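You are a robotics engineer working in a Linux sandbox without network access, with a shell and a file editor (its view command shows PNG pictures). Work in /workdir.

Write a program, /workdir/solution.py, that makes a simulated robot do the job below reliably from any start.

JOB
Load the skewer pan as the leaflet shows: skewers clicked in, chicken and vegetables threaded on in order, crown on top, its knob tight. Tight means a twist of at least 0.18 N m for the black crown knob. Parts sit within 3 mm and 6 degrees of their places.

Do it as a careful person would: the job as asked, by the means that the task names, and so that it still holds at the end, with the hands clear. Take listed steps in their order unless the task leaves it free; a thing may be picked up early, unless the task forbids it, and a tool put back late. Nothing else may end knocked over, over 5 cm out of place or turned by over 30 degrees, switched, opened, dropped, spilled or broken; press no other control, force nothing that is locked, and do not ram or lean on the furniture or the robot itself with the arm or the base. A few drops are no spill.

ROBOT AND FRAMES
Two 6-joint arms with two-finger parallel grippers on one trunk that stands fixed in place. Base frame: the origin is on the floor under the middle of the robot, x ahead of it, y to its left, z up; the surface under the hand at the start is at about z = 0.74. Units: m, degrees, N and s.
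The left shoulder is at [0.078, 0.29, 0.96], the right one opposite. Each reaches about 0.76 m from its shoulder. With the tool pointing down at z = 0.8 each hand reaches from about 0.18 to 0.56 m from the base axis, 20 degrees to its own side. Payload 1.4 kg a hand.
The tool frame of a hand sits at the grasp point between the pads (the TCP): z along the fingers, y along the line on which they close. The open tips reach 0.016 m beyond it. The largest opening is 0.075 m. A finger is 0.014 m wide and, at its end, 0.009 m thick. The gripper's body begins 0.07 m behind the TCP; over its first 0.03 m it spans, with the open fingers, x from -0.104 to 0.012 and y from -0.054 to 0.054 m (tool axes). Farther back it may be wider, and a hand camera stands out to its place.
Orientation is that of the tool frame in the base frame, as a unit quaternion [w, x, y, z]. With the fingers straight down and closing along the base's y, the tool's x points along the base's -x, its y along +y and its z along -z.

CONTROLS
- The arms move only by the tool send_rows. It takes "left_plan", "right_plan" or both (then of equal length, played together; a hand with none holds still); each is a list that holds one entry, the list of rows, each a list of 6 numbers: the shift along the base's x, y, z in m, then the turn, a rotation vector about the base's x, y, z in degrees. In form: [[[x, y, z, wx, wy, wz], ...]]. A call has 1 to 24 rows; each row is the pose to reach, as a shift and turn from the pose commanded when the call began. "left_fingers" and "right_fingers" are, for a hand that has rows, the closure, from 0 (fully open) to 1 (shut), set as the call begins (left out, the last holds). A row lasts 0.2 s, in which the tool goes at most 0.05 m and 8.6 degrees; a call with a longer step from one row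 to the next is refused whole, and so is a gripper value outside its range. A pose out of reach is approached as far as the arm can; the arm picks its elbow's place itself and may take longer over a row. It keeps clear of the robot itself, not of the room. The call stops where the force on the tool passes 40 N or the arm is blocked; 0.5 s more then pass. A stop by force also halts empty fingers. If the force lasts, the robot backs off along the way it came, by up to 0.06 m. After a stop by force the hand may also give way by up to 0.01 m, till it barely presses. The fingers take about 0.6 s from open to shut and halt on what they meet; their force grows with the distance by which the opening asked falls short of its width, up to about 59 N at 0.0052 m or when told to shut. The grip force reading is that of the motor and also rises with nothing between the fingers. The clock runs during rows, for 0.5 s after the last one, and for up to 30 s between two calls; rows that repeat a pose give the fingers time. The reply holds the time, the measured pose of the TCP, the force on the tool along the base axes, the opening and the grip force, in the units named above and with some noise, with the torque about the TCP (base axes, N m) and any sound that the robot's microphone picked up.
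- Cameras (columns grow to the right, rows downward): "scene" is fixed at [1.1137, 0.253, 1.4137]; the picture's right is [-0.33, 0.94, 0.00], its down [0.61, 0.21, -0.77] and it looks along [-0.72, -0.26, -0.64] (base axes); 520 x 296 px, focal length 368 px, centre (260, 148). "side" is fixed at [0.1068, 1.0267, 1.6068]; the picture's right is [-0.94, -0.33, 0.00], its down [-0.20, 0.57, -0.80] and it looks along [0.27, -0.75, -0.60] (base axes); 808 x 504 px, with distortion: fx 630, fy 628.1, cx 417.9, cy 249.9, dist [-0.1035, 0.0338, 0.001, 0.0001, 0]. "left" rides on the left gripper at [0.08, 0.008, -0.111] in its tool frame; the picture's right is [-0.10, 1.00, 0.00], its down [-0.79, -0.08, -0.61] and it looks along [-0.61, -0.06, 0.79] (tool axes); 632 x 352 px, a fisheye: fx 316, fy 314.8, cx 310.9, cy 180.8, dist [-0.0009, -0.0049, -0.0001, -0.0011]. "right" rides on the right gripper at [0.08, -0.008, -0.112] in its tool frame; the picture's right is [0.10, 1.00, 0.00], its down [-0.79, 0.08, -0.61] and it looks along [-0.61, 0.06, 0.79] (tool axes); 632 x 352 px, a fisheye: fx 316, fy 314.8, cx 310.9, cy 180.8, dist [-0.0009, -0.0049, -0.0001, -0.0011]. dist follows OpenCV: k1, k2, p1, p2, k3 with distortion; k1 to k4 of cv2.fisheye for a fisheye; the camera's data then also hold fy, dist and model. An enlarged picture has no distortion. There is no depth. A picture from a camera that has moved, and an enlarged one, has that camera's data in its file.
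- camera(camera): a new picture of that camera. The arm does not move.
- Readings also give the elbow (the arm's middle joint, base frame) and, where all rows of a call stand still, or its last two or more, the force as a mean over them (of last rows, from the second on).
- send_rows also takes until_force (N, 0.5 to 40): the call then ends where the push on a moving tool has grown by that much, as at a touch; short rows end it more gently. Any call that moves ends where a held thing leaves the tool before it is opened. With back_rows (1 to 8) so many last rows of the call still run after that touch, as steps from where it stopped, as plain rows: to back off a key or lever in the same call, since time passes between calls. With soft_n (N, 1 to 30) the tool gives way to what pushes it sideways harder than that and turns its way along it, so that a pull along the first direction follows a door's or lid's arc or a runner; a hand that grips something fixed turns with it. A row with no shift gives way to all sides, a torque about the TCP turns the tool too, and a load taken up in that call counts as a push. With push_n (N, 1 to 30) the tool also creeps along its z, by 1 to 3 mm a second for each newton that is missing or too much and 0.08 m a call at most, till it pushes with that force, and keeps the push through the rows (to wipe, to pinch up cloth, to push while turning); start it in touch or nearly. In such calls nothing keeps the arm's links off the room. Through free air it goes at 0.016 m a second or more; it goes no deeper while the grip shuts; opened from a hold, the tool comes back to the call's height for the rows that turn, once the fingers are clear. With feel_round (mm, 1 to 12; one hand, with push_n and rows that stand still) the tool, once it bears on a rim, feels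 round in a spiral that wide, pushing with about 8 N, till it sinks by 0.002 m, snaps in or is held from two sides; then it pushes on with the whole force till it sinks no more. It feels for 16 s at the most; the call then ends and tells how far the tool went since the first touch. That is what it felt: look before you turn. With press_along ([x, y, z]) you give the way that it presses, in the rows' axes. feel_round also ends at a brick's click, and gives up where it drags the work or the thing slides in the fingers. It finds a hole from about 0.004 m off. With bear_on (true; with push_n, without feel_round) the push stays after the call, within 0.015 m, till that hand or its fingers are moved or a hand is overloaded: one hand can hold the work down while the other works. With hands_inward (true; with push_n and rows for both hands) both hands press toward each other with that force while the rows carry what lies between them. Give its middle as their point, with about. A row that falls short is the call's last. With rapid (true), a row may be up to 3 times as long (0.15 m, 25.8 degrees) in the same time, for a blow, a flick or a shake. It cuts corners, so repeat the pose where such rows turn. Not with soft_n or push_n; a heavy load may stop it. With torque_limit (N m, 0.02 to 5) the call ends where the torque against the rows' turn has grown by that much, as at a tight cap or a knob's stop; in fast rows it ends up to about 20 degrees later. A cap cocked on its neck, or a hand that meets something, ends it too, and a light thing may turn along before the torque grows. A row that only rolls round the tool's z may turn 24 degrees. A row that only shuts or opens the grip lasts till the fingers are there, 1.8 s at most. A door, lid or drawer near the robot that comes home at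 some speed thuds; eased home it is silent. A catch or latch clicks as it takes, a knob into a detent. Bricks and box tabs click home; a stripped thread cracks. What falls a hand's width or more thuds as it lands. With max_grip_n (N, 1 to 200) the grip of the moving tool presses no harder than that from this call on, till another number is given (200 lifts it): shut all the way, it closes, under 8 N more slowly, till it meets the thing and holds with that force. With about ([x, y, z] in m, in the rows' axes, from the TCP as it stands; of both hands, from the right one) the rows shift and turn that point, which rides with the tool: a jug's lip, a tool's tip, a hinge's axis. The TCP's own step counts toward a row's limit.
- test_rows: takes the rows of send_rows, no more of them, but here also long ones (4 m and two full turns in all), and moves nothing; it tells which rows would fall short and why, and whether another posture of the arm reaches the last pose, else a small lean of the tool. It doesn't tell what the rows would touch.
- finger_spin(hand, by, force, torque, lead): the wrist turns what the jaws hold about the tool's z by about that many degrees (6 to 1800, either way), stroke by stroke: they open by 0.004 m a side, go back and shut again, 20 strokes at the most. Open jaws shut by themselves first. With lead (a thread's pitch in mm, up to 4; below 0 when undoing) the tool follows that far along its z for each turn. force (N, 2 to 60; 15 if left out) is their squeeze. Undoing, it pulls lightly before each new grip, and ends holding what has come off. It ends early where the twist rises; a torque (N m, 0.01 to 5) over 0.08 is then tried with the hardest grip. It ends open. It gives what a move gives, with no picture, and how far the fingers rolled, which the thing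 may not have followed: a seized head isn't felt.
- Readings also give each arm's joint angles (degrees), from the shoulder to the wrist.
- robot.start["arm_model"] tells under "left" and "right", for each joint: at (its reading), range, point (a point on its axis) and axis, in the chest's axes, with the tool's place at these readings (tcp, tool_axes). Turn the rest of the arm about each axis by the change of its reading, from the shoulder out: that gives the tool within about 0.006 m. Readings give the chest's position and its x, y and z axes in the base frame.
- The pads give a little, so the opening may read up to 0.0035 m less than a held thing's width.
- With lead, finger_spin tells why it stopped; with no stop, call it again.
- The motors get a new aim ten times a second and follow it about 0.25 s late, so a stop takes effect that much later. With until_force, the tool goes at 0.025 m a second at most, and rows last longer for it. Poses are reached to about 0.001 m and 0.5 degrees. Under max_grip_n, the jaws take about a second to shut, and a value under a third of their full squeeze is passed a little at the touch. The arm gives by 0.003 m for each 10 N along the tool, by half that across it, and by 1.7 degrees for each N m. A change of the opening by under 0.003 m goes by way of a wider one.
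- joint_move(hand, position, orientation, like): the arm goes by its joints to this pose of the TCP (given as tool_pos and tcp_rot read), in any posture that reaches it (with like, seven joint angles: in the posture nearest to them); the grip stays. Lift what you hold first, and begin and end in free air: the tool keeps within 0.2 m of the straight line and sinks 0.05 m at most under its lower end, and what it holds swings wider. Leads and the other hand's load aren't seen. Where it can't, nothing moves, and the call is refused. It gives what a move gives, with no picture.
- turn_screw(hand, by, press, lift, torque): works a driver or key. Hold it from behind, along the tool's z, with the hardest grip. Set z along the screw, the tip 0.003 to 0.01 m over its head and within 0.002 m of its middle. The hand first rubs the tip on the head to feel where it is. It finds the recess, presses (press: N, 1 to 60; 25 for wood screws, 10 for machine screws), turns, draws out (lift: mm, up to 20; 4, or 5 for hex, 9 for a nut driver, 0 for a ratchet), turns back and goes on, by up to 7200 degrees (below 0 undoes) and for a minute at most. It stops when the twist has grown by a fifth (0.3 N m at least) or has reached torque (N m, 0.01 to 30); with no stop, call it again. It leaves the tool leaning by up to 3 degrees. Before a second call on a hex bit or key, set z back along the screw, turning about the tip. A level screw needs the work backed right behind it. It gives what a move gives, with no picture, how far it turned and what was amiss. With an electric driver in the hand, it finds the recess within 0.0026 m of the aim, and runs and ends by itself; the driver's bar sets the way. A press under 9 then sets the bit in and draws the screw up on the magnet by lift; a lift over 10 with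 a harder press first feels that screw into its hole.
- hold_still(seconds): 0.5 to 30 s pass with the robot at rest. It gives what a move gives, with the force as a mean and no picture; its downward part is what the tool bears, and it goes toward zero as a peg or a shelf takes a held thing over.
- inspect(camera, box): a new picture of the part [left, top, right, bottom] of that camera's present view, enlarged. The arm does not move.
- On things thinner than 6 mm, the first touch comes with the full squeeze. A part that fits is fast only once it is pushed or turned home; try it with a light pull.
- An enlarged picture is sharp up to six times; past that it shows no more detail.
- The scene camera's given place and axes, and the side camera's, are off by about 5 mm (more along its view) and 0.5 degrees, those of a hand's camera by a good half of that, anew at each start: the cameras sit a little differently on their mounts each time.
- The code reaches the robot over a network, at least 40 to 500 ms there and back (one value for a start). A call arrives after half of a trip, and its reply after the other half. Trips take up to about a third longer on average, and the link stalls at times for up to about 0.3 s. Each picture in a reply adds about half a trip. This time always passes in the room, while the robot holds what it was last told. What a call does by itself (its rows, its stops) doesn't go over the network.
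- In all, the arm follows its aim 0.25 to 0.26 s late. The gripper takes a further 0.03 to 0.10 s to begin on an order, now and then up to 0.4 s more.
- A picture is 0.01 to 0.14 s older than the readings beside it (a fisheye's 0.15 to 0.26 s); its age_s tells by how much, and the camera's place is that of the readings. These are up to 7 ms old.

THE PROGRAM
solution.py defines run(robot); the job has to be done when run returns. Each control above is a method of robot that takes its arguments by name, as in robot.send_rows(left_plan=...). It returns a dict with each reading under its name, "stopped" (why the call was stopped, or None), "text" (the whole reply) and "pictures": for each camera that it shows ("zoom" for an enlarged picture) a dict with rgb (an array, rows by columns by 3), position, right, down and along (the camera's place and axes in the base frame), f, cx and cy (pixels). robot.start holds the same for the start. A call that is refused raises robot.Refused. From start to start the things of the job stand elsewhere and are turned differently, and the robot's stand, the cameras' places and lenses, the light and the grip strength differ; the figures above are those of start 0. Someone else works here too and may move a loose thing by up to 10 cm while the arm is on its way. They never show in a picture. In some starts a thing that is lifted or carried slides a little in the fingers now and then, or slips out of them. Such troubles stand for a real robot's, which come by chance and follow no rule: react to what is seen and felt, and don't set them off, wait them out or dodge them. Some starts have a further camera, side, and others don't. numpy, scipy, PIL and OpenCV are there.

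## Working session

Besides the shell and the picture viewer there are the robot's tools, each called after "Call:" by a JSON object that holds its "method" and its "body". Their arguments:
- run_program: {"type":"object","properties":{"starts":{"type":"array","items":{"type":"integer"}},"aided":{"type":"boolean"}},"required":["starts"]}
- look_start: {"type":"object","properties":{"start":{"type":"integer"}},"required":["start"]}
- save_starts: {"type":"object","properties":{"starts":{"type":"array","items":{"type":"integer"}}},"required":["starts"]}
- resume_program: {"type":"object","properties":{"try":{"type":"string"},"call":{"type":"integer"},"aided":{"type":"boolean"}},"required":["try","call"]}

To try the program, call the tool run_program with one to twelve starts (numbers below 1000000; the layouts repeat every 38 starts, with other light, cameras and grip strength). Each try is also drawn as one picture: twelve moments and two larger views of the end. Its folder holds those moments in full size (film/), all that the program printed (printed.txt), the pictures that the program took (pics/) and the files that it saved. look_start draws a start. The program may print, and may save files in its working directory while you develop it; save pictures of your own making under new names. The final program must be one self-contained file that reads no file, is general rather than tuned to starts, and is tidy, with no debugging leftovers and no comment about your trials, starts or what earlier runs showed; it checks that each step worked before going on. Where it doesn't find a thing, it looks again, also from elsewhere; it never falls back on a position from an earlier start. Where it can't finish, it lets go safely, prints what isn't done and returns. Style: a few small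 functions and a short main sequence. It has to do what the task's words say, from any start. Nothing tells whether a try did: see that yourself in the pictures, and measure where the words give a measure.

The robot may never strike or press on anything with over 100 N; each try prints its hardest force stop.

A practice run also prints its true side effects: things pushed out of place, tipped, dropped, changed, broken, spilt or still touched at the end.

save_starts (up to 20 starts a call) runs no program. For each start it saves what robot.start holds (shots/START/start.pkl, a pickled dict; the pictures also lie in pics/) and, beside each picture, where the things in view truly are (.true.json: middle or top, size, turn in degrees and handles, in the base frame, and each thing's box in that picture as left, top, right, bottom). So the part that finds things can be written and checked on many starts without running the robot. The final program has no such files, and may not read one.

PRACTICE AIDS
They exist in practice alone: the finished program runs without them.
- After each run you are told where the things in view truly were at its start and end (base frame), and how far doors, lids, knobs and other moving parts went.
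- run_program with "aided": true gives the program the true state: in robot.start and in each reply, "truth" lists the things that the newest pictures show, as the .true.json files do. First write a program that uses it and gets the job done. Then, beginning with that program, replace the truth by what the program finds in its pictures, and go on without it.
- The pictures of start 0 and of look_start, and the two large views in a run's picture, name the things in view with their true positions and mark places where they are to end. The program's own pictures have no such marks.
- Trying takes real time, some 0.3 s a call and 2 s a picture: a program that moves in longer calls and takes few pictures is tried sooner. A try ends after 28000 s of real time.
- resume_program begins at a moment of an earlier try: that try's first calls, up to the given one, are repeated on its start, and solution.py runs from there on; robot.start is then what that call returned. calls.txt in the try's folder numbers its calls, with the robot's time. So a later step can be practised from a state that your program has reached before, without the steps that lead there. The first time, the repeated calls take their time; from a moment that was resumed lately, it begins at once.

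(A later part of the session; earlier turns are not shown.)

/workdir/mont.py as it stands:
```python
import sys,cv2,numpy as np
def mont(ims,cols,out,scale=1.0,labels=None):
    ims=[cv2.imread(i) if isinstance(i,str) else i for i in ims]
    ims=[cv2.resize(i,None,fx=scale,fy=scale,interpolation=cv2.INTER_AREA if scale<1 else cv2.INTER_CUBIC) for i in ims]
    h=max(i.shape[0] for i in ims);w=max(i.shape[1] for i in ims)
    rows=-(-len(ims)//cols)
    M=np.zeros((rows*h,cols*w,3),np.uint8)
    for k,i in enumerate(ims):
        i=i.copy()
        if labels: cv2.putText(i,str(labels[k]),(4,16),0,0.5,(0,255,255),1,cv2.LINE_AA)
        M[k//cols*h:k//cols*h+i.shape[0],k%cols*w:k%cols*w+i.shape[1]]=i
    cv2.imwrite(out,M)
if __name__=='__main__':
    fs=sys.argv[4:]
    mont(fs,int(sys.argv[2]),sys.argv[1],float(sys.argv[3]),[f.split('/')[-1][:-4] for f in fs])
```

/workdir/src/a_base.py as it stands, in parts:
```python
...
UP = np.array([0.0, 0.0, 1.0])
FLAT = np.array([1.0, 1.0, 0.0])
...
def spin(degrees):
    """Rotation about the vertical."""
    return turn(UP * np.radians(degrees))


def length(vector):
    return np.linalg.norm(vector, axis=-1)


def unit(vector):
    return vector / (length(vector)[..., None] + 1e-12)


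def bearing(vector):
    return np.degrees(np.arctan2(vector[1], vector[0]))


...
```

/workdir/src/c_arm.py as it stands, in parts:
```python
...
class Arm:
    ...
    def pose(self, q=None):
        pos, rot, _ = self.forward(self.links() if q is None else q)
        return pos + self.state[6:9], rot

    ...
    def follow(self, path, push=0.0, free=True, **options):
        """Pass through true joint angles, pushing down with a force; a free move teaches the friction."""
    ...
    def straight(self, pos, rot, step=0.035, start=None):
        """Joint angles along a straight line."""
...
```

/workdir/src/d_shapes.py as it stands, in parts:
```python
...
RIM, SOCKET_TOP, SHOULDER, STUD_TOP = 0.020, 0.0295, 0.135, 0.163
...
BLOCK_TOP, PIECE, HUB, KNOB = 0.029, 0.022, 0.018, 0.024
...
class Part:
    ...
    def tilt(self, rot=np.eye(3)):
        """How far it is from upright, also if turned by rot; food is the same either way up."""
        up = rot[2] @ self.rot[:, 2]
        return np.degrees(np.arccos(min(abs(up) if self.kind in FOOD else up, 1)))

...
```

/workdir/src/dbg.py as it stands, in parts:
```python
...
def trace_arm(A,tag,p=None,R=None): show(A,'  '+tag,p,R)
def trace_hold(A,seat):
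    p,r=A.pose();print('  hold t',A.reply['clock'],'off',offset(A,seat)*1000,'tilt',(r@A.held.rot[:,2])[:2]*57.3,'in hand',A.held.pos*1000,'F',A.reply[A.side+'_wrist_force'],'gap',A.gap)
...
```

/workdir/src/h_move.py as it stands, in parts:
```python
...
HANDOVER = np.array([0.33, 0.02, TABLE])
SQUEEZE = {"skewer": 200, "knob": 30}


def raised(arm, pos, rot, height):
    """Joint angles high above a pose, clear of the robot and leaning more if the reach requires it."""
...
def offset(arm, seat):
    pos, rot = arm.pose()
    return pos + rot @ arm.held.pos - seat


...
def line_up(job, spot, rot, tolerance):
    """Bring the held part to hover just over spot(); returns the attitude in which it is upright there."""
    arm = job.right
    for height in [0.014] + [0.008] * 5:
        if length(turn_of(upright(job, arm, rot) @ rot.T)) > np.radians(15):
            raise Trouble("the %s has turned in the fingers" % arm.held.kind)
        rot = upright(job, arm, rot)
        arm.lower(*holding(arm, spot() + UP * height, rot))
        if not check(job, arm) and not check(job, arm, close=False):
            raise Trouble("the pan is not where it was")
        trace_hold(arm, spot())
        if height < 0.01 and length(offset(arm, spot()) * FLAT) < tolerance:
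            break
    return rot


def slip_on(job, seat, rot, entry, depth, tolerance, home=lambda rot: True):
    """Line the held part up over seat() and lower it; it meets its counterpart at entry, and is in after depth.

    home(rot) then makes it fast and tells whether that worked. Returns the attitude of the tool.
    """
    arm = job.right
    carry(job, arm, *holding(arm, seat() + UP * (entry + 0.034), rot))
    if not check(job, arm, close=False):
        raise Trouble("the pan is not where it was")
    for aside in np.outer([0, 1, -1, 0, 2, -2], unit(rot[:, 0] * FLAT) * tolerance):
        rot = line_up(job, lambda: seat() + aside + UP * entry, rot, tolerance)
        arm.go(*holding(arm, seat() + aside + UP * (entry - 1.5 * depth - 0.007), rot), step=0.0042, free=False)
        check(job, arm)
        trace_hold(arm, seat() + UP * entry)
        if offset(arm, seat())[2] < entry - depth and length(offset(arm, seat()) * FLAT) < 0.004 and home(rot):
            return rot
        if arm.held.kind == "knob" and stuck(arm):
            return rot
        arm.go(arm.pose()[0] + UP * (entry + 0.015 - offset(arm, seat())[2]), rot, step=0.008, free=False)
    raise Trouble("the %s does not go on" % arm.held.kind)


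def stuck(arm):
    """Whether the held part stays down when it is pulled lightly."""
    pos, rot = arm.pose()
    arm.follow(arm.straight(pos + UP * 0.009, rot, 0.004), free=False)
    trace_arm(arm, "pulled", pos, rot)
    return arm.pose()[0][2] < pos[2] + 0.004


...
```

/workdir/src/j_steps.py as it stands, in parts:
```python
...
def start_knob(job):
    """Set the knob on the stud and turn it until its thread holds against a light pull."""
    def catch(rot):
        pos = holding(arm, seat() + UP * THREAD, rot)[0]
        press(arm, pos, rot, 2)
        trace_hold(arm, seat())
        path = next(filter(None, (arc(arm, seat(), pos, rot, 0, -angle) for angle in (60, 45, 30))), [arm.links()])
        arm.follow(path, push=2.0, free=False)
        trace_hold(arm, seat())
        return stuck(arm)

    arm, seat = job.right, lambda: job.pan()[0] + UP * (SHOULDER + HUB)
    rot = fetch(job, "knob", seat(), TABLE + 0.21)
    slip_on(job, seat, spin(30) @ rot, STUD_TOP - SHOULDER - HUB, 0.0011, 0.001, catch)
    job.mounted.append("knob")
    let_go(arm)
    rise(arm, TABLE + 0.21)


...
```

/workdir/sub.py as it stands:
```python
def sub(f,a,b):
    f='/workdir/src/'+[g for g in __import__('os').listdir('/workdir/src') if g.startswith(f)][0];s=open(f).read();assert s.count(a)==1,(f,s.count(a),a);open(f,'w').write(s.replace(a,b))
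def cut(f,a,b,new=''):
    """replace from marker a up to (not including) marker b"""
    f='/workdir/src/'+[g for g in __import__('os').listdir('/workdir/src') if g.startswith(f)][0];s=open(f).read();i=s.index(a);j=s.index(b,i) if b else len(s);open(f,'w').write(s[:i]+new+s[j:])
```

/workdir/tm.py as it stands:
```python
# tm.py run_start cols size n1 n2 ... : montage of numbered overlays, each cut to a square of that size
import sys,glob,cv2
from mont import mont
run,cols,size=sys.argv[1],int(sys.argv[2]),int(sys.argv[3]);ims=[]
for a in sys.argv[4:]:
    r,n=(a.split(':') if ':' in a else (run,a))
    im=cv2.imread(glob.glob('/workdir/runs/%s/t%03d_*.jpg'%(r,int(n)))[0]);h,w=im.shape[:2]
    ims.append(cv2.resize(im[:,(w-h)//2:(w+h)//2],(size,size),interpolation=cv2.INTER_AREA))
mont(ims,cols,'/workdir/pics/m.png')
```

```bash
cd /workdir && for d in runs/04[23]_*; do echo "== $d"; awk '/STEP knob/{f=1} /STEP tight/{f=0} f' $d/log.txt | grep -E 'hold|pulled' | awk '/pulled/{print prev3; print prev2; print prev; print} {prev3=prev2; prev2=prev; prev=$0}' | cut -c1-125 | head -8;  grep -E 'knob height' $d/log.txt | head -3 | cut -c1-30 | tr '\n' ' '; echo; done
```

```text
== runs/042_start77
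  hold t 1462.8 off [ 0.3 -0.9 -2.6] tilt [-0.4  0.4] in hand [ 2.1  0.6 21.4] F [13.8, 7.9, 5.2] gap 0.0312
  hold t 1465.0 off [-0.2 -0.6  6.1] tilt [-0.0  0.8] in hand [ 2.1  0.6 21.4] F [-13.0, -8.3, -2.7] gap 0.0312
  hold t 1468.0 off [0.1 1.1 6.7] tilt [0.0 0.5] in hand [ 2.1  0.6 21.4] F [11.4, 8.1, 3.6] gap 0.0312
  pulled t 1469.5 err [-0.6 -0.1  0.2] [-0.3  0.6 -0.3] F [-13.6, -9.0, -6.3] gap 0.0309 []
  knob height 5.6 pan -94.6 t    knob height 5.5 pan -94.6 t    knob height 5.1 pan -94.6 t  
== runs/043_start106
  hold t 1563.8 off [ 0.4 -0.3 -3.6] tilt [ 0.3 -0.0] in hand [ 3.5 -0.0 23.9] F [13.6, 6.0, 4.8] gap 0.0316
  hold t 1566.0 off [0.1 0.4 5.4] tilt [0.4 0.0] in hand [ 3.5 -0.0 23.9] F [-11.0, -7.3, -2.8] gap 0.0316
  hold t 1568.9 off [-1.7  1.6  5.1] tilt [ 1.0 -0.6] in hand [ 3.5 -0.0 23.9] F [-13.9, -8.0, -2.1] gap 0.0316
  pulled t 1570.4 err [-0.9  0.8  0.5] [-0.3  0.8 -0.4] F [-14.1, -7.7, -8.6] gap 0.0316 []
  knob height 5.5 pan -89.7 t    knob height 5.4 pan -90.0 t    knob height 5.1 pan -89.8 t  
== runs/043_start79
  hold t 1656.4 off [ 0.3 -0.3 -3.1] tilt [-0.6  0.1] in hand [ 5.6 -0.2 22.1] F [15.0, 6.3, 4.7] gap 0.0314
  hold t 1659.2 off [ 0.3 -0.6  5.3] tilt [-0.1  0.4] in hand [ 5.6 -0.2 22.1] F [-9.9, -5.0, 0.9] gap 0.0314
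  hold t 1662.5 off [-0.3  0.9  5.9] tilt [0.3 0.7] in hand [ 5.6 -0.2 22.1] F [-12.1, -7.0, -0.3] gap 0.0314
  pulled t 1664.1 err [-0.0 -0.3  0.5] [-0.4  0.7 -0.5] F [-12.7, -8.8, -7.1] gap 0.0314 []
  knob height 6.1 pan -95.4 t    knob height 5.9 pan -95.6 t    knob height 5.6 pan -95.6 t  
== runs/043_start80

== runs/043_start81
  hold t 1639.1 off [-0.2 -0.4 -2.4] tilt [-0.6  0.2] in hand [ 4.2 -0.7 23.5] F [14.0, 4.9, 4.6] gap 0.0307
  hold t 1641.2 off [-0.4  0.3  6.5] tilt [0.0 0.5] in hand [ 4.2 -0.7 23.5] F [-9.9, -4.5, 0.3] gap 0.0307
  hold t 1644.3 off [-0.4  1.0  7.1] tilt [0.2 0.4] in hand [ 4.2 -0.7 23.5] F [-13.7, -6.6, -1.4] gap 0.0307
  pulled t 1645.8 err [-0.2 -0.1 -0.0] [-0.5  1.2 -0.4] F [-15.4, -7.0, -7.5] gap 0.0307 []
  knob height 6.8 pan -91.1 t    knob height 6.4 pan -91.2 t    knob height 6.1 pan -91.1 t  
== runs/043_start82
  hold t 1232.5 off [ 0.1 -0.4 -2.8] tilt [-0.2 -0.1] in hand [ 4.5  0.0 22.5] F [13.6, 3.2, 3.8] gap 0.0319
  hold t 1234.4 off [-0.1 -0.5  5.6] tilt [0.2 0.0] in hand [ 4.5  0.0 22.5] F [-14.2, -2.8, -3.2] gap 0.0319
  hold t 1237.5 off [-0.7  0.2  5.6] tilt [0.9 0.1] in hand [ 4.5  0.0 22.5] F [-14.4, -6.0, -3.0] gap 0.0319
  pulled t 1238.9 err [ 0.3 -0.5  0.6] [-0.2  1.4 -0.5] F [-15.9, -5.2, -8.5] gap 0.0319 []
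  knob height 6.4 pan 269.8 t    knob height 6.1 pan 269.9 t    knob height 5.4 pan 270.0 t  
== runs/043_start83
  hold t 2036.5 off [-1.0 -0.8 -1.8] tilt [-0.3 -1.1] in hand [ 6.7  1.0 22.8] F [14.1, 2.6, 3.0] gap 0.0313
  hold t 2039.0 off [-1.6 -0.8  5.7] tilt [ 0.0 -1.0] in hand [ 6.7  1.0 22.8] F [-14.7, -3.3, -1.9] gap 0.0313
  hold t 2042.2 off [-0.8 -0.5  6.4] tilt [-0.9 -0.1] in hand [ 6.7  1.0 22.8] F [-11.6, -6.5, -1.5] gap 0.0313
  pulled t 2043.8 err [-0.4  0.5  1.1] [-0.1  0.3 -0.4] F [-14.9, -7.1, -7.1] gap 0.0313 []
  knob height 6.6 pan -135.5 t   knob height 6.3 pan -135.8 t   knob height 6.0 pan -135.7 t 
== runs/043_start84
  hold t 1547.5 off [-1.6  1.6 10.8] tilt [ 0.4 -0.1] in hand [ 3.4 -0.4 22.6] F [14.2, 6.5, 4.0] gap 0.0317
  hold t 1550.6 off [0.2 0.7 7.7] tilt [ 0.2 -0.1] in hand [ 3.4 -0.4 22.6] F [14.2, 4.9, 4.0] gap 0.0317
  hold t 1553.1 off [-0.7  0.2 -0.4] tilt [-0.3 -0.4] in hand [ 3.3 -0.3 22.6] F [12.9, 4.6, 6.1] gap 0.0317
  pulled t 1555.3 err [ 0.6 -0.2  4.5] [-0.3  0.4 -0.2] F [-10.3, -6.2, -3.8] gap 0.0317 []
  hold t 1561.9 off [-1.1 -0.6  6.4] tilt [0.4 0.1] in hand [ 3.3 -0.3 22.6] F [14.3, 5.1, 3.8] gap 0.0317
  hold t 1564.8 off [ 0.2 -0.4  7.2] tilt [ 0.2 -0.0] in hand [ 3.3 -0.3 22.5] F [13.6, 5.4, 2.2] gap 0.0317
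  hold t 1567.3 off [-1.9 -1.5 -0.2] tilt [-0.3 -0.2] in hand [ 3.3 -0.3 22.6] F [12.3, 4.8, 5.3] gap 0.0317
  pulled t 1569.5 err [ 0.5 -0.2  7.4] [-0.1 -0.1  0.1] F [-10.5, -5.3, -4.1] gap 0.0317 []
  knob height 6.0 pan -87.1 t  
== runs/043_start85
  hold t 1544.2 off [-1.2 -0.3 -2.0] tilt [-0.2 -0.6] in hand [10.3  0.8 23.0] F [13.3, 0.6, 4.9] gap 0.031
  hold t 1546.1 off [-0.6 -0.4  8.1] tilt [ 0.0 -0.6] in hand [10.3  0.8 23.0] F [-13.7, -2.1, -1.5] gap 0.031
  hold t 1549.2 off [-0.2  0.9  7.5] tilt [-0.3 -0.4] in hand [10.3  0.8 23.0] F [-12.7, -5.0, -0.2] gap 0.031
  pulled t 1550.6 err [ 0.1 -0.3  1.2] [-0.1  0.3 -0.5] F [-15.0, -5.1, -6.2] gap 0.031 []
  knob height 6.7 pan -38.2 t    knob height 6.6 pan -38.1 t    knob height 6.3 pan -38.2 t  
== runs/043_start86

== runs/043_start87
  hold t 1335.6 off [ 0.1 -0.0 -3.0] tilt [-0.5  0.3] in hand [ 2.1 -1.0 21.8] F [13.8, 2.7, 4.4] gap 0.0314
  hold t 1338.2 off [-0.3  0.4  5.5] tilt [0.4 0.6] in hand [ 2.1 -1.0 21.8] F [-14.2, -2.5, -1.8] gap 0.0314
  hold t 1341.3 off [ 0.3 -0.1  6.9] tilt [-0.1  0.6] in hand [ 2.1 -1.0 21.8] F [13.8, 2.6, 4.4] gap 0.0314
  pulled t 1343.0 err [-1.4  0.7  0.0] [-0.0  0.3 -0.2] F [-7.7, -0.2, -13.8] gap 0.0314 []
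  knob height 5.3 pan 271.5 t    knob height 5.0 pan 270.8 t    knob height 4.6 pan 271.1 t  
== runs/043_start88
  hold t 1763.2 off [-0.7 -0.9 -2.0] tilt [-0.6 -0.0] in hand [ 3.1  0.6 24.3] F [13.5, 2.7, 5.0] gap 0.0306
  hold t 1765.3 off [-0.7 -0.2  6.6] tilt [0.0 0.1] in hand [ 3.1  0.6 24.3] F [-13.6, -4.4, -1.8] gap 0.0306
  hold t 1768.5 off [-0.4  0.5  6.8] tilt [0.2 0.5] in hand [ 3.1  0.6 24.3] F [-10.8, -4.8, -0.1] gap 0.0306
  pulled t 1769.9 err [-0.5 -0.3  1.0] [-0.3  0.9 -0.2] F [-14.4, -6.2, -7.4] gap 0.0306 []
  knob height 6.4 pan -84.8 t    knob height 6.0 pan -84.8 t    knob height 5.4 pan -84.8 t  
== runs/043_start89
  hold t 1536.2 off [ 0.3  2.7 14.6] tilt [-1.1 -0.4] in hand [ 2.6  0.5 23.3] F [16.3, 4.4, 3.9] gap 0.0311
  hold t 1539.8 off [ 0.6 -0.1  7.8] tilt [-0.1 -0.0] in hand [ 2.6  0.3 23.0] F [16.1, 5.2, 3.8] gap 0.0311
  hold t 1542.7 off [-1.4 -0.4  0.5] tilt [-1.0 -0.1] in hand [ 2.7  0.3 22.9] F [13.9, 3.2, 4.9] gap 0.0311
  pulled t 1545.5 err [-0.9 -0.0  6.0] [-0.1  0.5  0.0] F [-14.3, -4.4, -4.7] gap 0.0311 []
  hold t 1570.8 off [ 0.1 -0.4 -2.3] tilt [-0.8 -0.4] in hand [ 3.6  0.0 21.8] F [8.9, 2.1, 1.7] gap 0.0311
  hold t 1573.4 off [ 0.2 -0.7  6.0] tilt [-0.0  0.0] in hand [ 3.6  0.0 21.8] F [-15.2, -4.5, -2.8] gap 0.0311
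  hold t 1576.8 off [0.7 1.4 7.7] tilt [-0.8 -0.2] in hand [ 3.6  0.0 21.8] F [15.2, 7.0, 2.6] gap 0.0308
  pulled t 1578.4 err [-0.6  0.4 -0.3] [-0.2  0.5 -0.4] F [-13.7, -3.5, -7.4] gap 0.0308 []
  knob height 6.7 pan -105.7 t   knob height 6.5 pan -105.8 t   knob height 6.1 pan -105.9 t 
```

```bash
cd /workdir && awk '/STEP squash on skewer 1/{f=1} f' runs/043_start86/log.txt | grep -vE 'DRIFT|peaks' | cut -c1-170 | head -60
```

```text
STEP squash on skewer 1 1094.2
plan pass left [(10, 60)]
  [438] squash 0.89 [348.6 312.8 734.1] [ 1.0 -0.1  0.4]
  [439] face 0.81 [348.4 312.7 734.6] [1.4 0.3 0.4]
  tint [ 28.4 131.1]
  grasp t 1110.3 err [18.1  3.1 75.4] [0.5 0.1 0.2] F [0.2, -0.5, 4.9] gap 0.0725 []
  [440] squash 0.91 [350.1 311.5 734.3] [1.7 0.1 0.4]
  [441] face 0.98 [349.6 311.1 734.5] [1.1 0.7 0.4]
  grasp t 1114.9 err [-1.0  1.6 12.4] [0.3 0.1 0.4] F [0.6, 1.3, 4.7] gap 0.0725 []
  [442] squash 0.86 [350.0 311.0 734.0] [1.0 0.6 0.4]
  [443] face 0.98 [349.6 310.7 734.3] [0.9 0.9 0.4]
  grasp t 1116.9 err [-3.1  0.9  2.0] [0.3 0.5 0.2] F [0.0, 1.9, 6.3] gap 0.0725 []
  lifted t 1121.0 p [343.1 310.7 789.3] F [-0.1, -0.6, -5.6] gap 0.0466 []
plan put [350.0  20.0 750.0] [(10, -45)]
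plan squash 13.9 [(10, 45)]
  [444] squash 0.96 [352.0  27.4 749.6] [   0.5    0.7 -104.1]
  [445] face 0.87 [352.2  27.5 750.8] [   2.2    0.9 -104.1]
  tint [ 29.4 169.7]
  grasp t 1146.4 err [-3.3  5.7 61.8] [-0.1 -0.1  0.2] F [0.0, 0.9, 3.9] gap 0.0727 []
  [446] squash 0.86 [351.3  28.0 750.9] [   2.5    0.8 -104.1]
  [447] face 0.91 [350.7  27.6 751.1] [   1.2    0.7 -104.1]
  grasp t 1150.7 err [ 0.5 -2.2  8.0] [0.0 0.2 0.0] F [0.6, -0.4, 4.1] gap 0.0727 []
  [448] squash 0.82 [350.0  28.6 751.1] [   1.2    0.3 -104.1]
  [449] face 0.95 [349.5  28.3 751.6] [   0.8    0.6 -104.1]
  grasp t 1152.5 err [ 0.5 -2.0 -0.9] [-0.0  0.2  0.2] F [0.8, 0.0, 5.9] gap 0.0727 []
  lifted t 1156.2 p [348.6  23.5 805.0] F [-0.3, 0.0, -4.2] gap 0.0484 []
plan deliver [(9, 45)]
  [450] squash 0.93 [ 470.8 -247.9  930.0] [   0.2   -0.1 -104.4]
  [451] face 0.60 [ 470.9 -248.2  929.9] [  -0.2   -0.3 -104.4]
  [452] pan 0.33 [ 513.6 -193.4  740.8] [   0.2   -0.1 -100.2]
  [453] squash 0.92 [ 473.6 -244.3  908.8] [  -0.3    0.6 -104.3]
  [454] face 0.97 [ 473.3 -244.5  908.9] [  -0.7    0.9 -104.3]
  [455] pan 0.37 [ 513.1 -196.1  739.8] [  -0.1   -0.1 -100.7]
  hold t 1164.6 off [ 0.5 -1.6 11.5] tilt [ 0.9 -0.3] in hand [ 1.1  0.7 17.6] F [1.2, -0.8, 4.0] gap 0.0484
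  [456] squash 0.92 [ 473.0 -241.1  909.9] [   0.8    0.1 -103.8]
  [457] face 0.97 [ 472.9 -241.2  910.0] [   0.5    0.2 -103.8]
  [458] pan 0.34 [ 513.1 -195.5  739.7] [  -0.1    0.0 -100.7]
  hold t 1167.9 off [-0.0  1.3 12.7] tilt [-0.3 -0.4] in hand [ 1.3  0.7 17.4] F [9.5, -0.4, 1.3] gap 0.0484
  [459] squash 0.35 [ 475.9 -238.9  888.6] [   1.2   -0.5 -103.9]
  [460] face 0.25 [ 475.9 -238.4  888.9] [   2.4   -0.5 -103.9]
  [461] squash 0.45 [ 483.7 -228.7  902.8] [ 94.4  11.1 -81.4]
  [462] face 0.25 [ 483.8 -229.1  902.4] [ 96.6  11.5 -80.4]
  [463] squash 0.38 [ 482.9 -229.4  898.1] [ 82.0   9.4 -87.1]
  [464] face 0.26 [ 483.1 -230.1  897.6] [ 84.3  10.1 -86.4]
  [465] squash 0.34 [ 480.5 -236.0  890.8] [ 69.2   8.2 -92.2]
  [466] face 0.17 [ 482.4 -235.8  892.3] [ 63.7   9.1 -94.7]
  [467] squash 0.28 [ 481.4 -238.2  887.3] [ 56.6   7.0 -96.3]
  [468] face 0.13 [ 481.0 -238.8  886.8] [ 58.4   7.5 -95.9]
  [469] squash 0.46 [ 484.5 -230.1  898.7] [ 40.4   4.2 -99.8]
  [470] face 0.21 [ 485.2 -230.4  898.3] [  39.5    6.3 -100.5]
  [471] squash 0.35 [ 481.6 -233.4  896.0] [  26.8    2.3 -102.0]
  [472] face 0.21 [ 481.9 -233.7  895.6] [  26.1    3.8 -102.3]
  [473] squash 0.26 [ 474.6 -239.8  885.9] [  14.3    2.0 -103.4]
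  [474] face 0.17 [ 474.6 -241.6  884.2] [  16.3    5.8 -103.5]
  [475] squash 0.38 [ 471.5 -241.1  885.6] [   2.9   -1.0 -103.9]
  [476] face 0.25 [ 473.1 -241.7  886.6] [   1.4    2.1 -103.9]
  [477] squash 0.38 [ 471.9 -241.6  884.4] [ -13.6   -0.8 -103.4]
  [478] face 0.29 [ 472.5 -242.3  884.3] [ -14.2    2.1 -103.1]
  [479] squash 0.52 [ 474.0 -239.0  888.1] [ -35.4   -5.5 -101.2]
  [480] face 0.48 [ 473.1 -239.5  886.9] [ -36.3   -8.6 -101.7]
```

```bash
cd /workdir && awk '/STEP squash on skewer 1/{f=1} f' runs/043_start86/log.txt | grep -vE 'DRIFT|peaks|\] (squash|face)' | cut -c1-170 | sed -n 20,50p; python tm.py 043_start86 3 560 452 455 458 459 479 $(grep -E '^\s+\[[0-9]+\] pan' runs/043_start86/log.txt | awk -F'[][]' '$2>480{print $2}' | head -1)
```

```text
  hold t 1167.9 off [-0.0  1.3 12.7] tilt [-0.3 -0.4] in hand [ 1.3  0.7 17.4] F [9.5, -0.4, 1.3] gap 0.0484
  [489] pan 0.42 [ 510.8 -197.1  737.8] [  -0.4    0.2 -100.8]
  hold t 1170.9 off [ 1.0  2.7 -6.7] tilt [23.6 27.2] in hand [ 6.0  1.6 16.8] F [2.8, -0.7, 8.3] gap 0.0484
  drop 0.006 t 1170.9 p [ 476.5 -239.3  908.5] F [2.8, -0.7, 8.3] gap 0.0484 []
  seated False 0.00 [0.0 0.0 0.0] t 1177.6 p [ 487.3 -234.0  867.2] F [0.7, -0.5, 0.0] gap 0.0698 []
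  [492] pan 0.33 [ 513.1 -198.3  739.9] [  -0.0   -0.0 -100.7]
  seated False 0.00 [0.0 0.0 0.0] t 1183.5 p [ 454.2 -235.5  951.1] F [-13.5, -1.4, -3.9] gap 0.0698 []
  [495] pan 0.56 [ 509.9 -199.3  739.6] [  -0.1    0.1 -100.6]
  seated False 0.00 [0.0 0.0 0.0] t 1187.6 p [ 463.1 -225.8  949.1] F [14.6, 1.9, 4.5] gap 0.0698 []
  [498] pan 0.55 [ 510.3 -199.8  740.0] [  -0.1   -0.0 -100.4]
  seated False 0.00 [0.0 0.0 0.0] t 1193.1 p [ 456.5 -253.2  948.5] F [13.1, 1.9, 3.1] gap 0.0698 []
TROUBLE Looking again, as the squash is not seen in its place
  [501] spot 0.52 [ 510.2 -199.2  740.9] [   0.7   -0.1 -100.0]
  [502] pan 0.47 [ 515.1 -196.9  732.0] [ -1.5   1.9 -99.4]
  [503] pan 0.45 [ 523.3 -200.6  739.3] [ -0.1   0.1 -99.7]
  [504] pan 0.46 [ 523.6 -195.4  743.1] [  0.3  -0.1 -99.5]
  [505] pan 0.32 [ 515.9 -199.9  738.4] [  -0.5    0.2 -100.1]
  [506] pan 0.40 [ 522.4 -201.2  739.6] [  -0.0   -0.0 -100.1]
  votes [2.4 0.3 0.1] t 1218.9 p [ 365.9 -224.9 1001.5] F [8.0, -0.1, 4.3] gap 0.0698 []
  [507] pan 0.39 [ 520.2 -198.9  739.2] [ -0.2   0.1 -99.6]
  seated False 0.00 [0.0 0.0 0.0] t 1222.5 p [ 454.4 -244.7  951.1] F [10.8, 1.8, 2.9] gap 0.0698 []
  [510] pan 0.24 [ 518.3 -201.2  738.7] [ -0.2   0.1 -99.4]
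  [511] pan 0.37 [ 517.8 -197.5  738.2] [ -0.3   0.2 -98.9]
  seated False 0.00 [0.0 0.0 0.0] t 1232.0 p [ 459.3 -264.5  950.1] F [12.5, 2.7, 2.8] gap 0.0698 []
  [514] block 0.69 [ 357.9 -158.9  738.6] [  0.2  -0.2 149.0]
  [515] block 0.19 [ 370.3 -139.2  738.8] [  0.2   0.0 150.4]
  [516] block 1.00 [ 351.3 -156.2  742.6] [ -0.4   0.3 148.8]
  [517] block 0.39 [ 731.2 -252.6  738.9] [-0.0 -0.0 -0.3]
  [518] block 0.41 [ 731.3 -273.5  738.6] [ 0.0 -0.1 -0.3]
  [519] block 0.36 [ 731.2 -232.7  739.0] [ 0.0 -0.1 -0.3]
  tint [ 29.6 266.4]
```

View /workdir/pics/m.png

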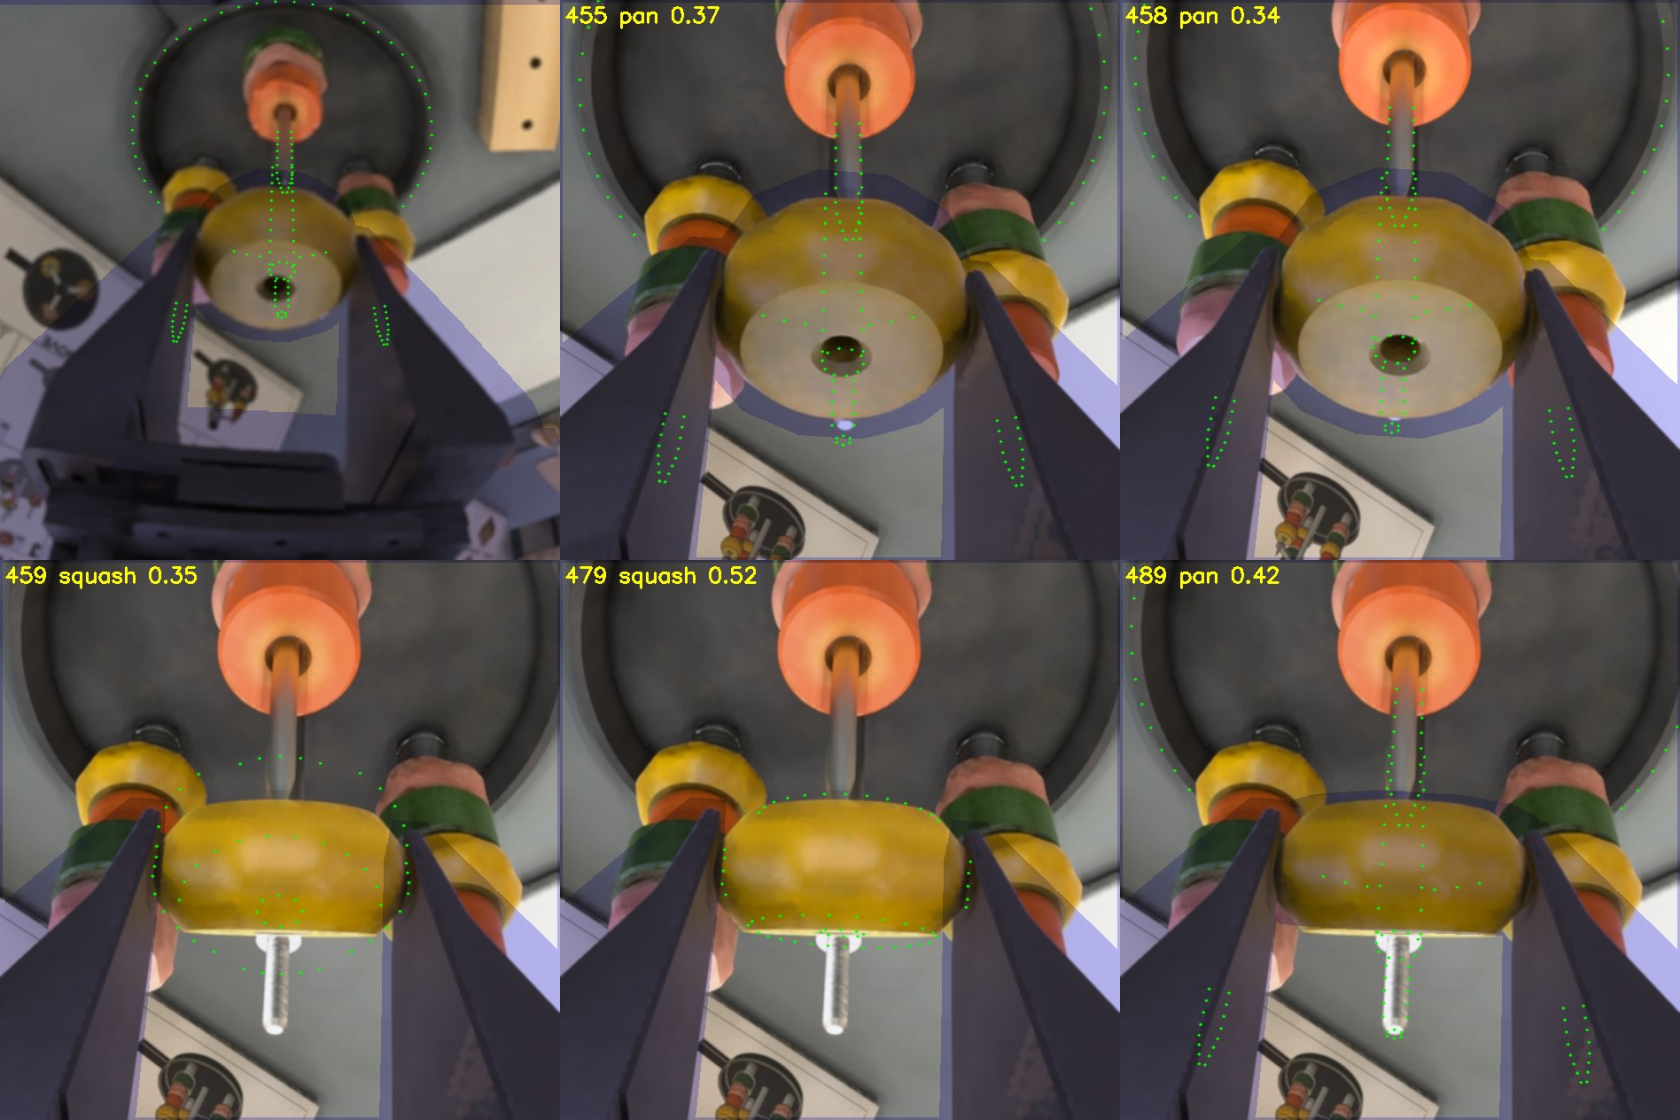

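```bash
cd /workdir && python - <<'E'
from sub import *
sub('h_','''    for aside in np.outer([0, 1, -1, 0, 2, -2], unit(rot[:, 0] * FLAT) * tolerance):
''','''    for aside in tolerance * np.array(ASIDES) @ spin(bearing(rot[:, 0])).T:
''')
sub('h_','''        if offset(arm, seat())[2] < entry - depth and length(offset(arm, seat()) * FLAT) < 0.004 and home(rot):
            return rot
        if arm.held.kind == "knob" and stuck(arm):
            return rot
''','''        off, tilt = offset(arm, seat()), arm.held.tilt(arm.pose()[1])
        if off[2] < entry - depth and length(off * FLAT) < 0.004 and tilt < 10 and home(rot):
            return rot
''')
sub('h_','''SQUEEZE = {"skewer": 200, "knob": 30}
''','''SQUEEZE = {"skewer": 200, "knob": 30}
# Where a part that does not go on is tried next: along and across the hand's heading, in units of its tolerance.
ASIDES = [(0, 0, 0), (1, 0, 0), (-1, 0, 0), (0, 1, 0), (0, -1, 0), (2, 0, 0), (-2, 0, 0)]
''')
sub('h_','''    arm.follow(arm.straight(pos + UP * 0.009, rot, 0.004), free=False)
    trace_arm(arm, "pulled", pos, rot)
    return arm.pose()[0][2] < pos[2] + 0.004''','''    arm.follow(arm.straight(pos + UP * 0.013, rot, 0.004), free=False)
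    trace_arm(arm, "pulled", pos, rot)
    return arm.pose()[0][2] < pos[2] + 0.0045''')
sub('h_','''        trace_hold(arm, spot())
        if height < 0.01 and''','''        trace_hold(arm, spot())
        if height < 0.01 and''')
sub('j_','''STUD_TOP - SHOULDER - HUB, 0.0011, 0.001, catch)''','''STUD_TOP - SHOULDER - HUB, 0.0, 0.0012, catch)''')
E
for f in $(grep -l "left the tool" runs/*/log.txt); do echo "== $f"; grep -vE '^\s+\[|DRIFT|peaks|tint|SOUND' $f | grep -B4 "left the tool" | cut -c1-130 | head -6; done 2>/dev/null | head -90
```

```text
== runs/026_start0/log.txt
  grasp t 609.1 err [-0.6  5.2 -5.0] [ 0.3  0.6 -0.0] F [1.6, 0.2, 2.6] gap 0.062 []
  grasp t 611.5 err [-0.3  1.3 -3.8] [0.1 0.2 0.2] F [3.8, -2.1, -4.9] gap 0.062 []
  grasp t 613.6 err [ 1.2  0.4 -0.9] [ 0.0 -0.4  0.3] F [2.7, -0.9, -4.5] gap 0.062 []
  lifted t 619.5 p [628.9  73.7 801.5] F [0.4, 0.1, -4.9] gap 0.0376 []
TROUBLE the left arm was stopped: stopped in row 9 (left hand): the held thing left the tool; the commanded pose is now the measur
== runs/027_start0/log.txt
stroke 21 t 694.6 q [15.4 43.9 56.7 75.7 97.0 58.4] aim-q [-0.9 -2.9  4.3 -1.2  0.4  1.2] T [0.09, -0.01, 0.11] F [13.9, 4.7, 2.3]
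  knob [ 0.3 -3.4 -0.0] 30.601974660420957 pan -98.0 -97.67102699631862
stroke 22 t 712.5 q [15.2 43.6 57.1 75.3 97.2 58.0] aim-q [-0.8 -2.6  4.1 -0.9  0.1  1.6] T [0.17, -0.09, 0.11] F [12.7, 4.2, 2.5]
  knob [ 0.9 -3.6  0.2] 36.14283559817027 pan -98.0 -97.81178196492401
STOP the right arm was stopped: stopped in row 4 (right hand): the held thing left the tool; the commanded pose is now the measure
== runs/027_start2/log.txt
stroke 21 t 674.3 q [23.9 32.3 76.4 71.4 97.9 86.4] aim-q [-1.1 -2.3  2.7  0.6  2.3  3.5] T [0.02, -0.16, 0.49] F [9.1, 6.5, 1.5] 
  knob [ 0.7 -1.9  1.3] 39.58976321921826 pan -106.0 -87.7634336347829
stroke 22 t 697.7 q [23.8 32.7 75.6 71.8 98.4 83.7] aim-q [-1.0 -2.7  3.4  0.1  1.8  6.2] T [0.1, -0.11, 0.9] F [10.8, 6.4, 1.8] g
  knob [-0.6 -2.7 -0.4] 31.509036612851443 pan -108.0 -87.7634336347829
STOP the right arm was stopped: stopped in row 22 (right hand): the held thing left the tool; the commanded pose is now the measur
== runs/028_start9/log.txt
  hold t 341.0 off [ 1.1 -1.4 10.7] tilt [ 0.9 -0.2] in hand [10.2 -0.3 24.6] F [14.1, -2.8, 2.1] gap 0.0247
  hold t 343.2 off [0.1 0.0 5.5] tilt [ 0.5 -0.5] in hand [10.3  0.1 24.1] F [15.4, -3.6, 2.8] gap 0.0247
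TROUBLE Looking again, as the crown is not seen in the fingers
TROUBLE Looking again, as the right hand has lost sight of the pan
TROUBLE Looking again, as the right arm was stopped: stopped in row 8 (right hand): the held thing left the tool; the commanded po
== runs/029_start1/log.txt
  votes [2.4 0.0 0.2] t 361.7 p [ 332.6 -142.5  998.8] F [8.2, 2.4, 3.9] gap 0.0041 []
STEP skewer 2 361.7
TROUBLE Looking again, as the skewer cannot be brought to its socket
  REACH [94.4 91.5 88.6 85.7 82.9 80.0 77.1 74.2 71.3 68.5 65.6 62.7 59.8 57.0 55.2 54.4 54.1 54.1] t 367.4 p [ 485.2 -227.6 1045.
TROUBLE Looking again, as the right arm was stopped: stopped in row 19 (right hand): the held thing left the tool; the commanded p
== runs/029_start4/log.txt
  grasp t 273.4 err [12.7  4.3 44.4] [ 0.4 -0.6 -0.4] F [5.8, 5.6, -2.1] gap 0.0725 ["right hand out of reach, approached as far a
  REACH [113.4 114.6 115.3 115.5 115.5] t 274.5 p [192.5 -29.8 793.7] F [2.7, 3.1, 1.7] gap 0.0725 ["right hand out of reach, appr
  grasp t 274.5 err [11.5  1.7 30.2] [ 1.5 -1.3 -0.5] F [2.7, 3.1, 1.7] gap 0.0725 ["right hand out of reach, approached as far as
  grasp t 276.1 err [9.7 0.0 6.9] [ 0.9 -1.0 -0.4] F [-0.2, -0.2, 3.8] gap 0.0725 []
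TROUBLE Looking again, as the right arm was stopped: stopped in row 1 (right hand): the held thing left the tool; the commanded po
--
== runs/029_start6/log.txt
plan pass left[0.4 0.0 0.8] [(25, -15), (25, -44)]
  grasp t 703.2 err [-0.2  1.3  8.3] [-0.0 -0.7  0.0] F [1.0, 0.1, 3.0] gap 0.0617 []
  grasp t 704.7 err [-2.9  1.8  4.3] [0.1 0.1 0.2] F [-14.9, 4.1, 2.0] gap 0.0617 []
  grasp t 706.3 err [-3.9  2.1  2.4] [0.1 0.3 0.4] F [-5.5, 2.1, 1.8] gap 0.0617 []
TROUBLE Looking again, as the left arm was stopped: stopped in row 1 (left hand): the held thing left the tool; the commanded pose
== runs/029_start9/log.txt
  grasp t 1497.7 err [-1.7  1.5  2.8] [-0.1  0.2  0.1] F [1.3, -0.7, 4.0] gap 0.0682 []
  lifted t 1502.8 p [406.9 323.4 795.6] F [-0.4, -0.8, -5.5] gap 0.0423 []
plan courgette [(25, 46)]
  grasp t 1530.5 err [ 0.3 -1.2 -0.9] [-0.0 -0.2 -0.1] F [0.1, -1.3, 3.9] gap 0.068 []
TROUBLE Looking again, as the right arm was stopped: stopped in row 5 (right hand): the held thing left the tool; the commanded po
== runs/033_start19/log.txt
  grasp t 500.2 err [ 1.2  0.6 10.0] [ 0.0 -0.1 -0.1] F [1.0, 0.9, 4.2] gap 0.0677 []
  grasp t 502.3 err [ 0.4 -0.5 -0.5] [-0.1  0.0 -0.1] F [1.4, 1.5, 5.3] gap 0.0673 []
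  lifted t 505.8 p [321.4 161.5 807.1] F [-0.8, -0.2, -6.0] gap 0.0416 []
plan deliver [(19, -15)]
TROUBLE Looking again, as the right arm was stopped: stopped in row 8 (right hand): the held thing left the tool; the commanded po
== runs/039_start9/log.txt
  drag t 234.7 err [3.6 0.3 0.2] [-0.7 -0.8 -2.2] F [12.2, 7.8, -4.0] gap 0.0096 []
  tow [-8.6 -3.7  0.0] -8.0 t 234.7 p [ 557.9 -121.6  761.9] F [12.2, 7.8, -4.0] gap 0.0096 []
  drag t 240.1 err [ 2.2 -2.1  5.2] [ 0.1  0.3 -4.7] F [8.3, 5.6, -2.2] gap 0.0076 []
  tow [0.0 0.0 0.0] -0.0 t 240.1 p [ 543.2 -137.6  766.9] F [8.3, 5.6, -2.2] gap 0.0076 []
the right arm was stopped: stopped in row 6 (right hand): the held thing left the tool; the commanded pose is now the measured one
== runs/040_start17/log.txt
TROUBLE Looking again, as the right arm was stopped: stopped in row 6 (right hand): the arm was blocked; the commanded pose is now
TROUBLE Looking again, as the right arm was stopped: stopped in row 5 (right hand): the arm was blocked; the commanded pose is now
  REACH [85.9 81.3 80.0 78.6 77.2 75.9 74.5 73.1 71.7 70.9 70.5 70.4 70.4] t 1527.8 p [ 399.2 -200.1  999.3] F [-15.3, -5.0, -30.9
  REACH [70.4 73.1 73.4 73.6 73.8 74.1 74.3 74.5 74.8 75.0 75.2 75.5 75.7 75.9 76.2 76.4 76.6 76.8 76.8 76.9 76.9] t 1533.3 p [ 40
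TROUBLE Looking again, as the right arm was stopped: stopped in row 3 (right hand): the held thing left the tool; the commanded po
== runs/043_start88/log.txt
  grasp t 886.0 err [-2.1 -1.1  6.0] [0.3 0.1 0.0] F [-0.5, -0.6, 14.2] gap 0.0674 []
  grasp t 888.3 err [-2.1 -1.2  5.9] [0.5 0.1 0.1] F [-1.4, -3.2, 20.8] gap 0.0673 []
  lifted t 892.6 p [301.6 320.5 800.2] F [-1.1, -1.0, -4.7] gap 0.0447 []
plan put [360.0 170.0 750.0] [(10, -30)]
TROUBLE Looking again, as the left arm was stopped: stopped in row 8 (left hand): the held thing left the tool; the commanded pose
```

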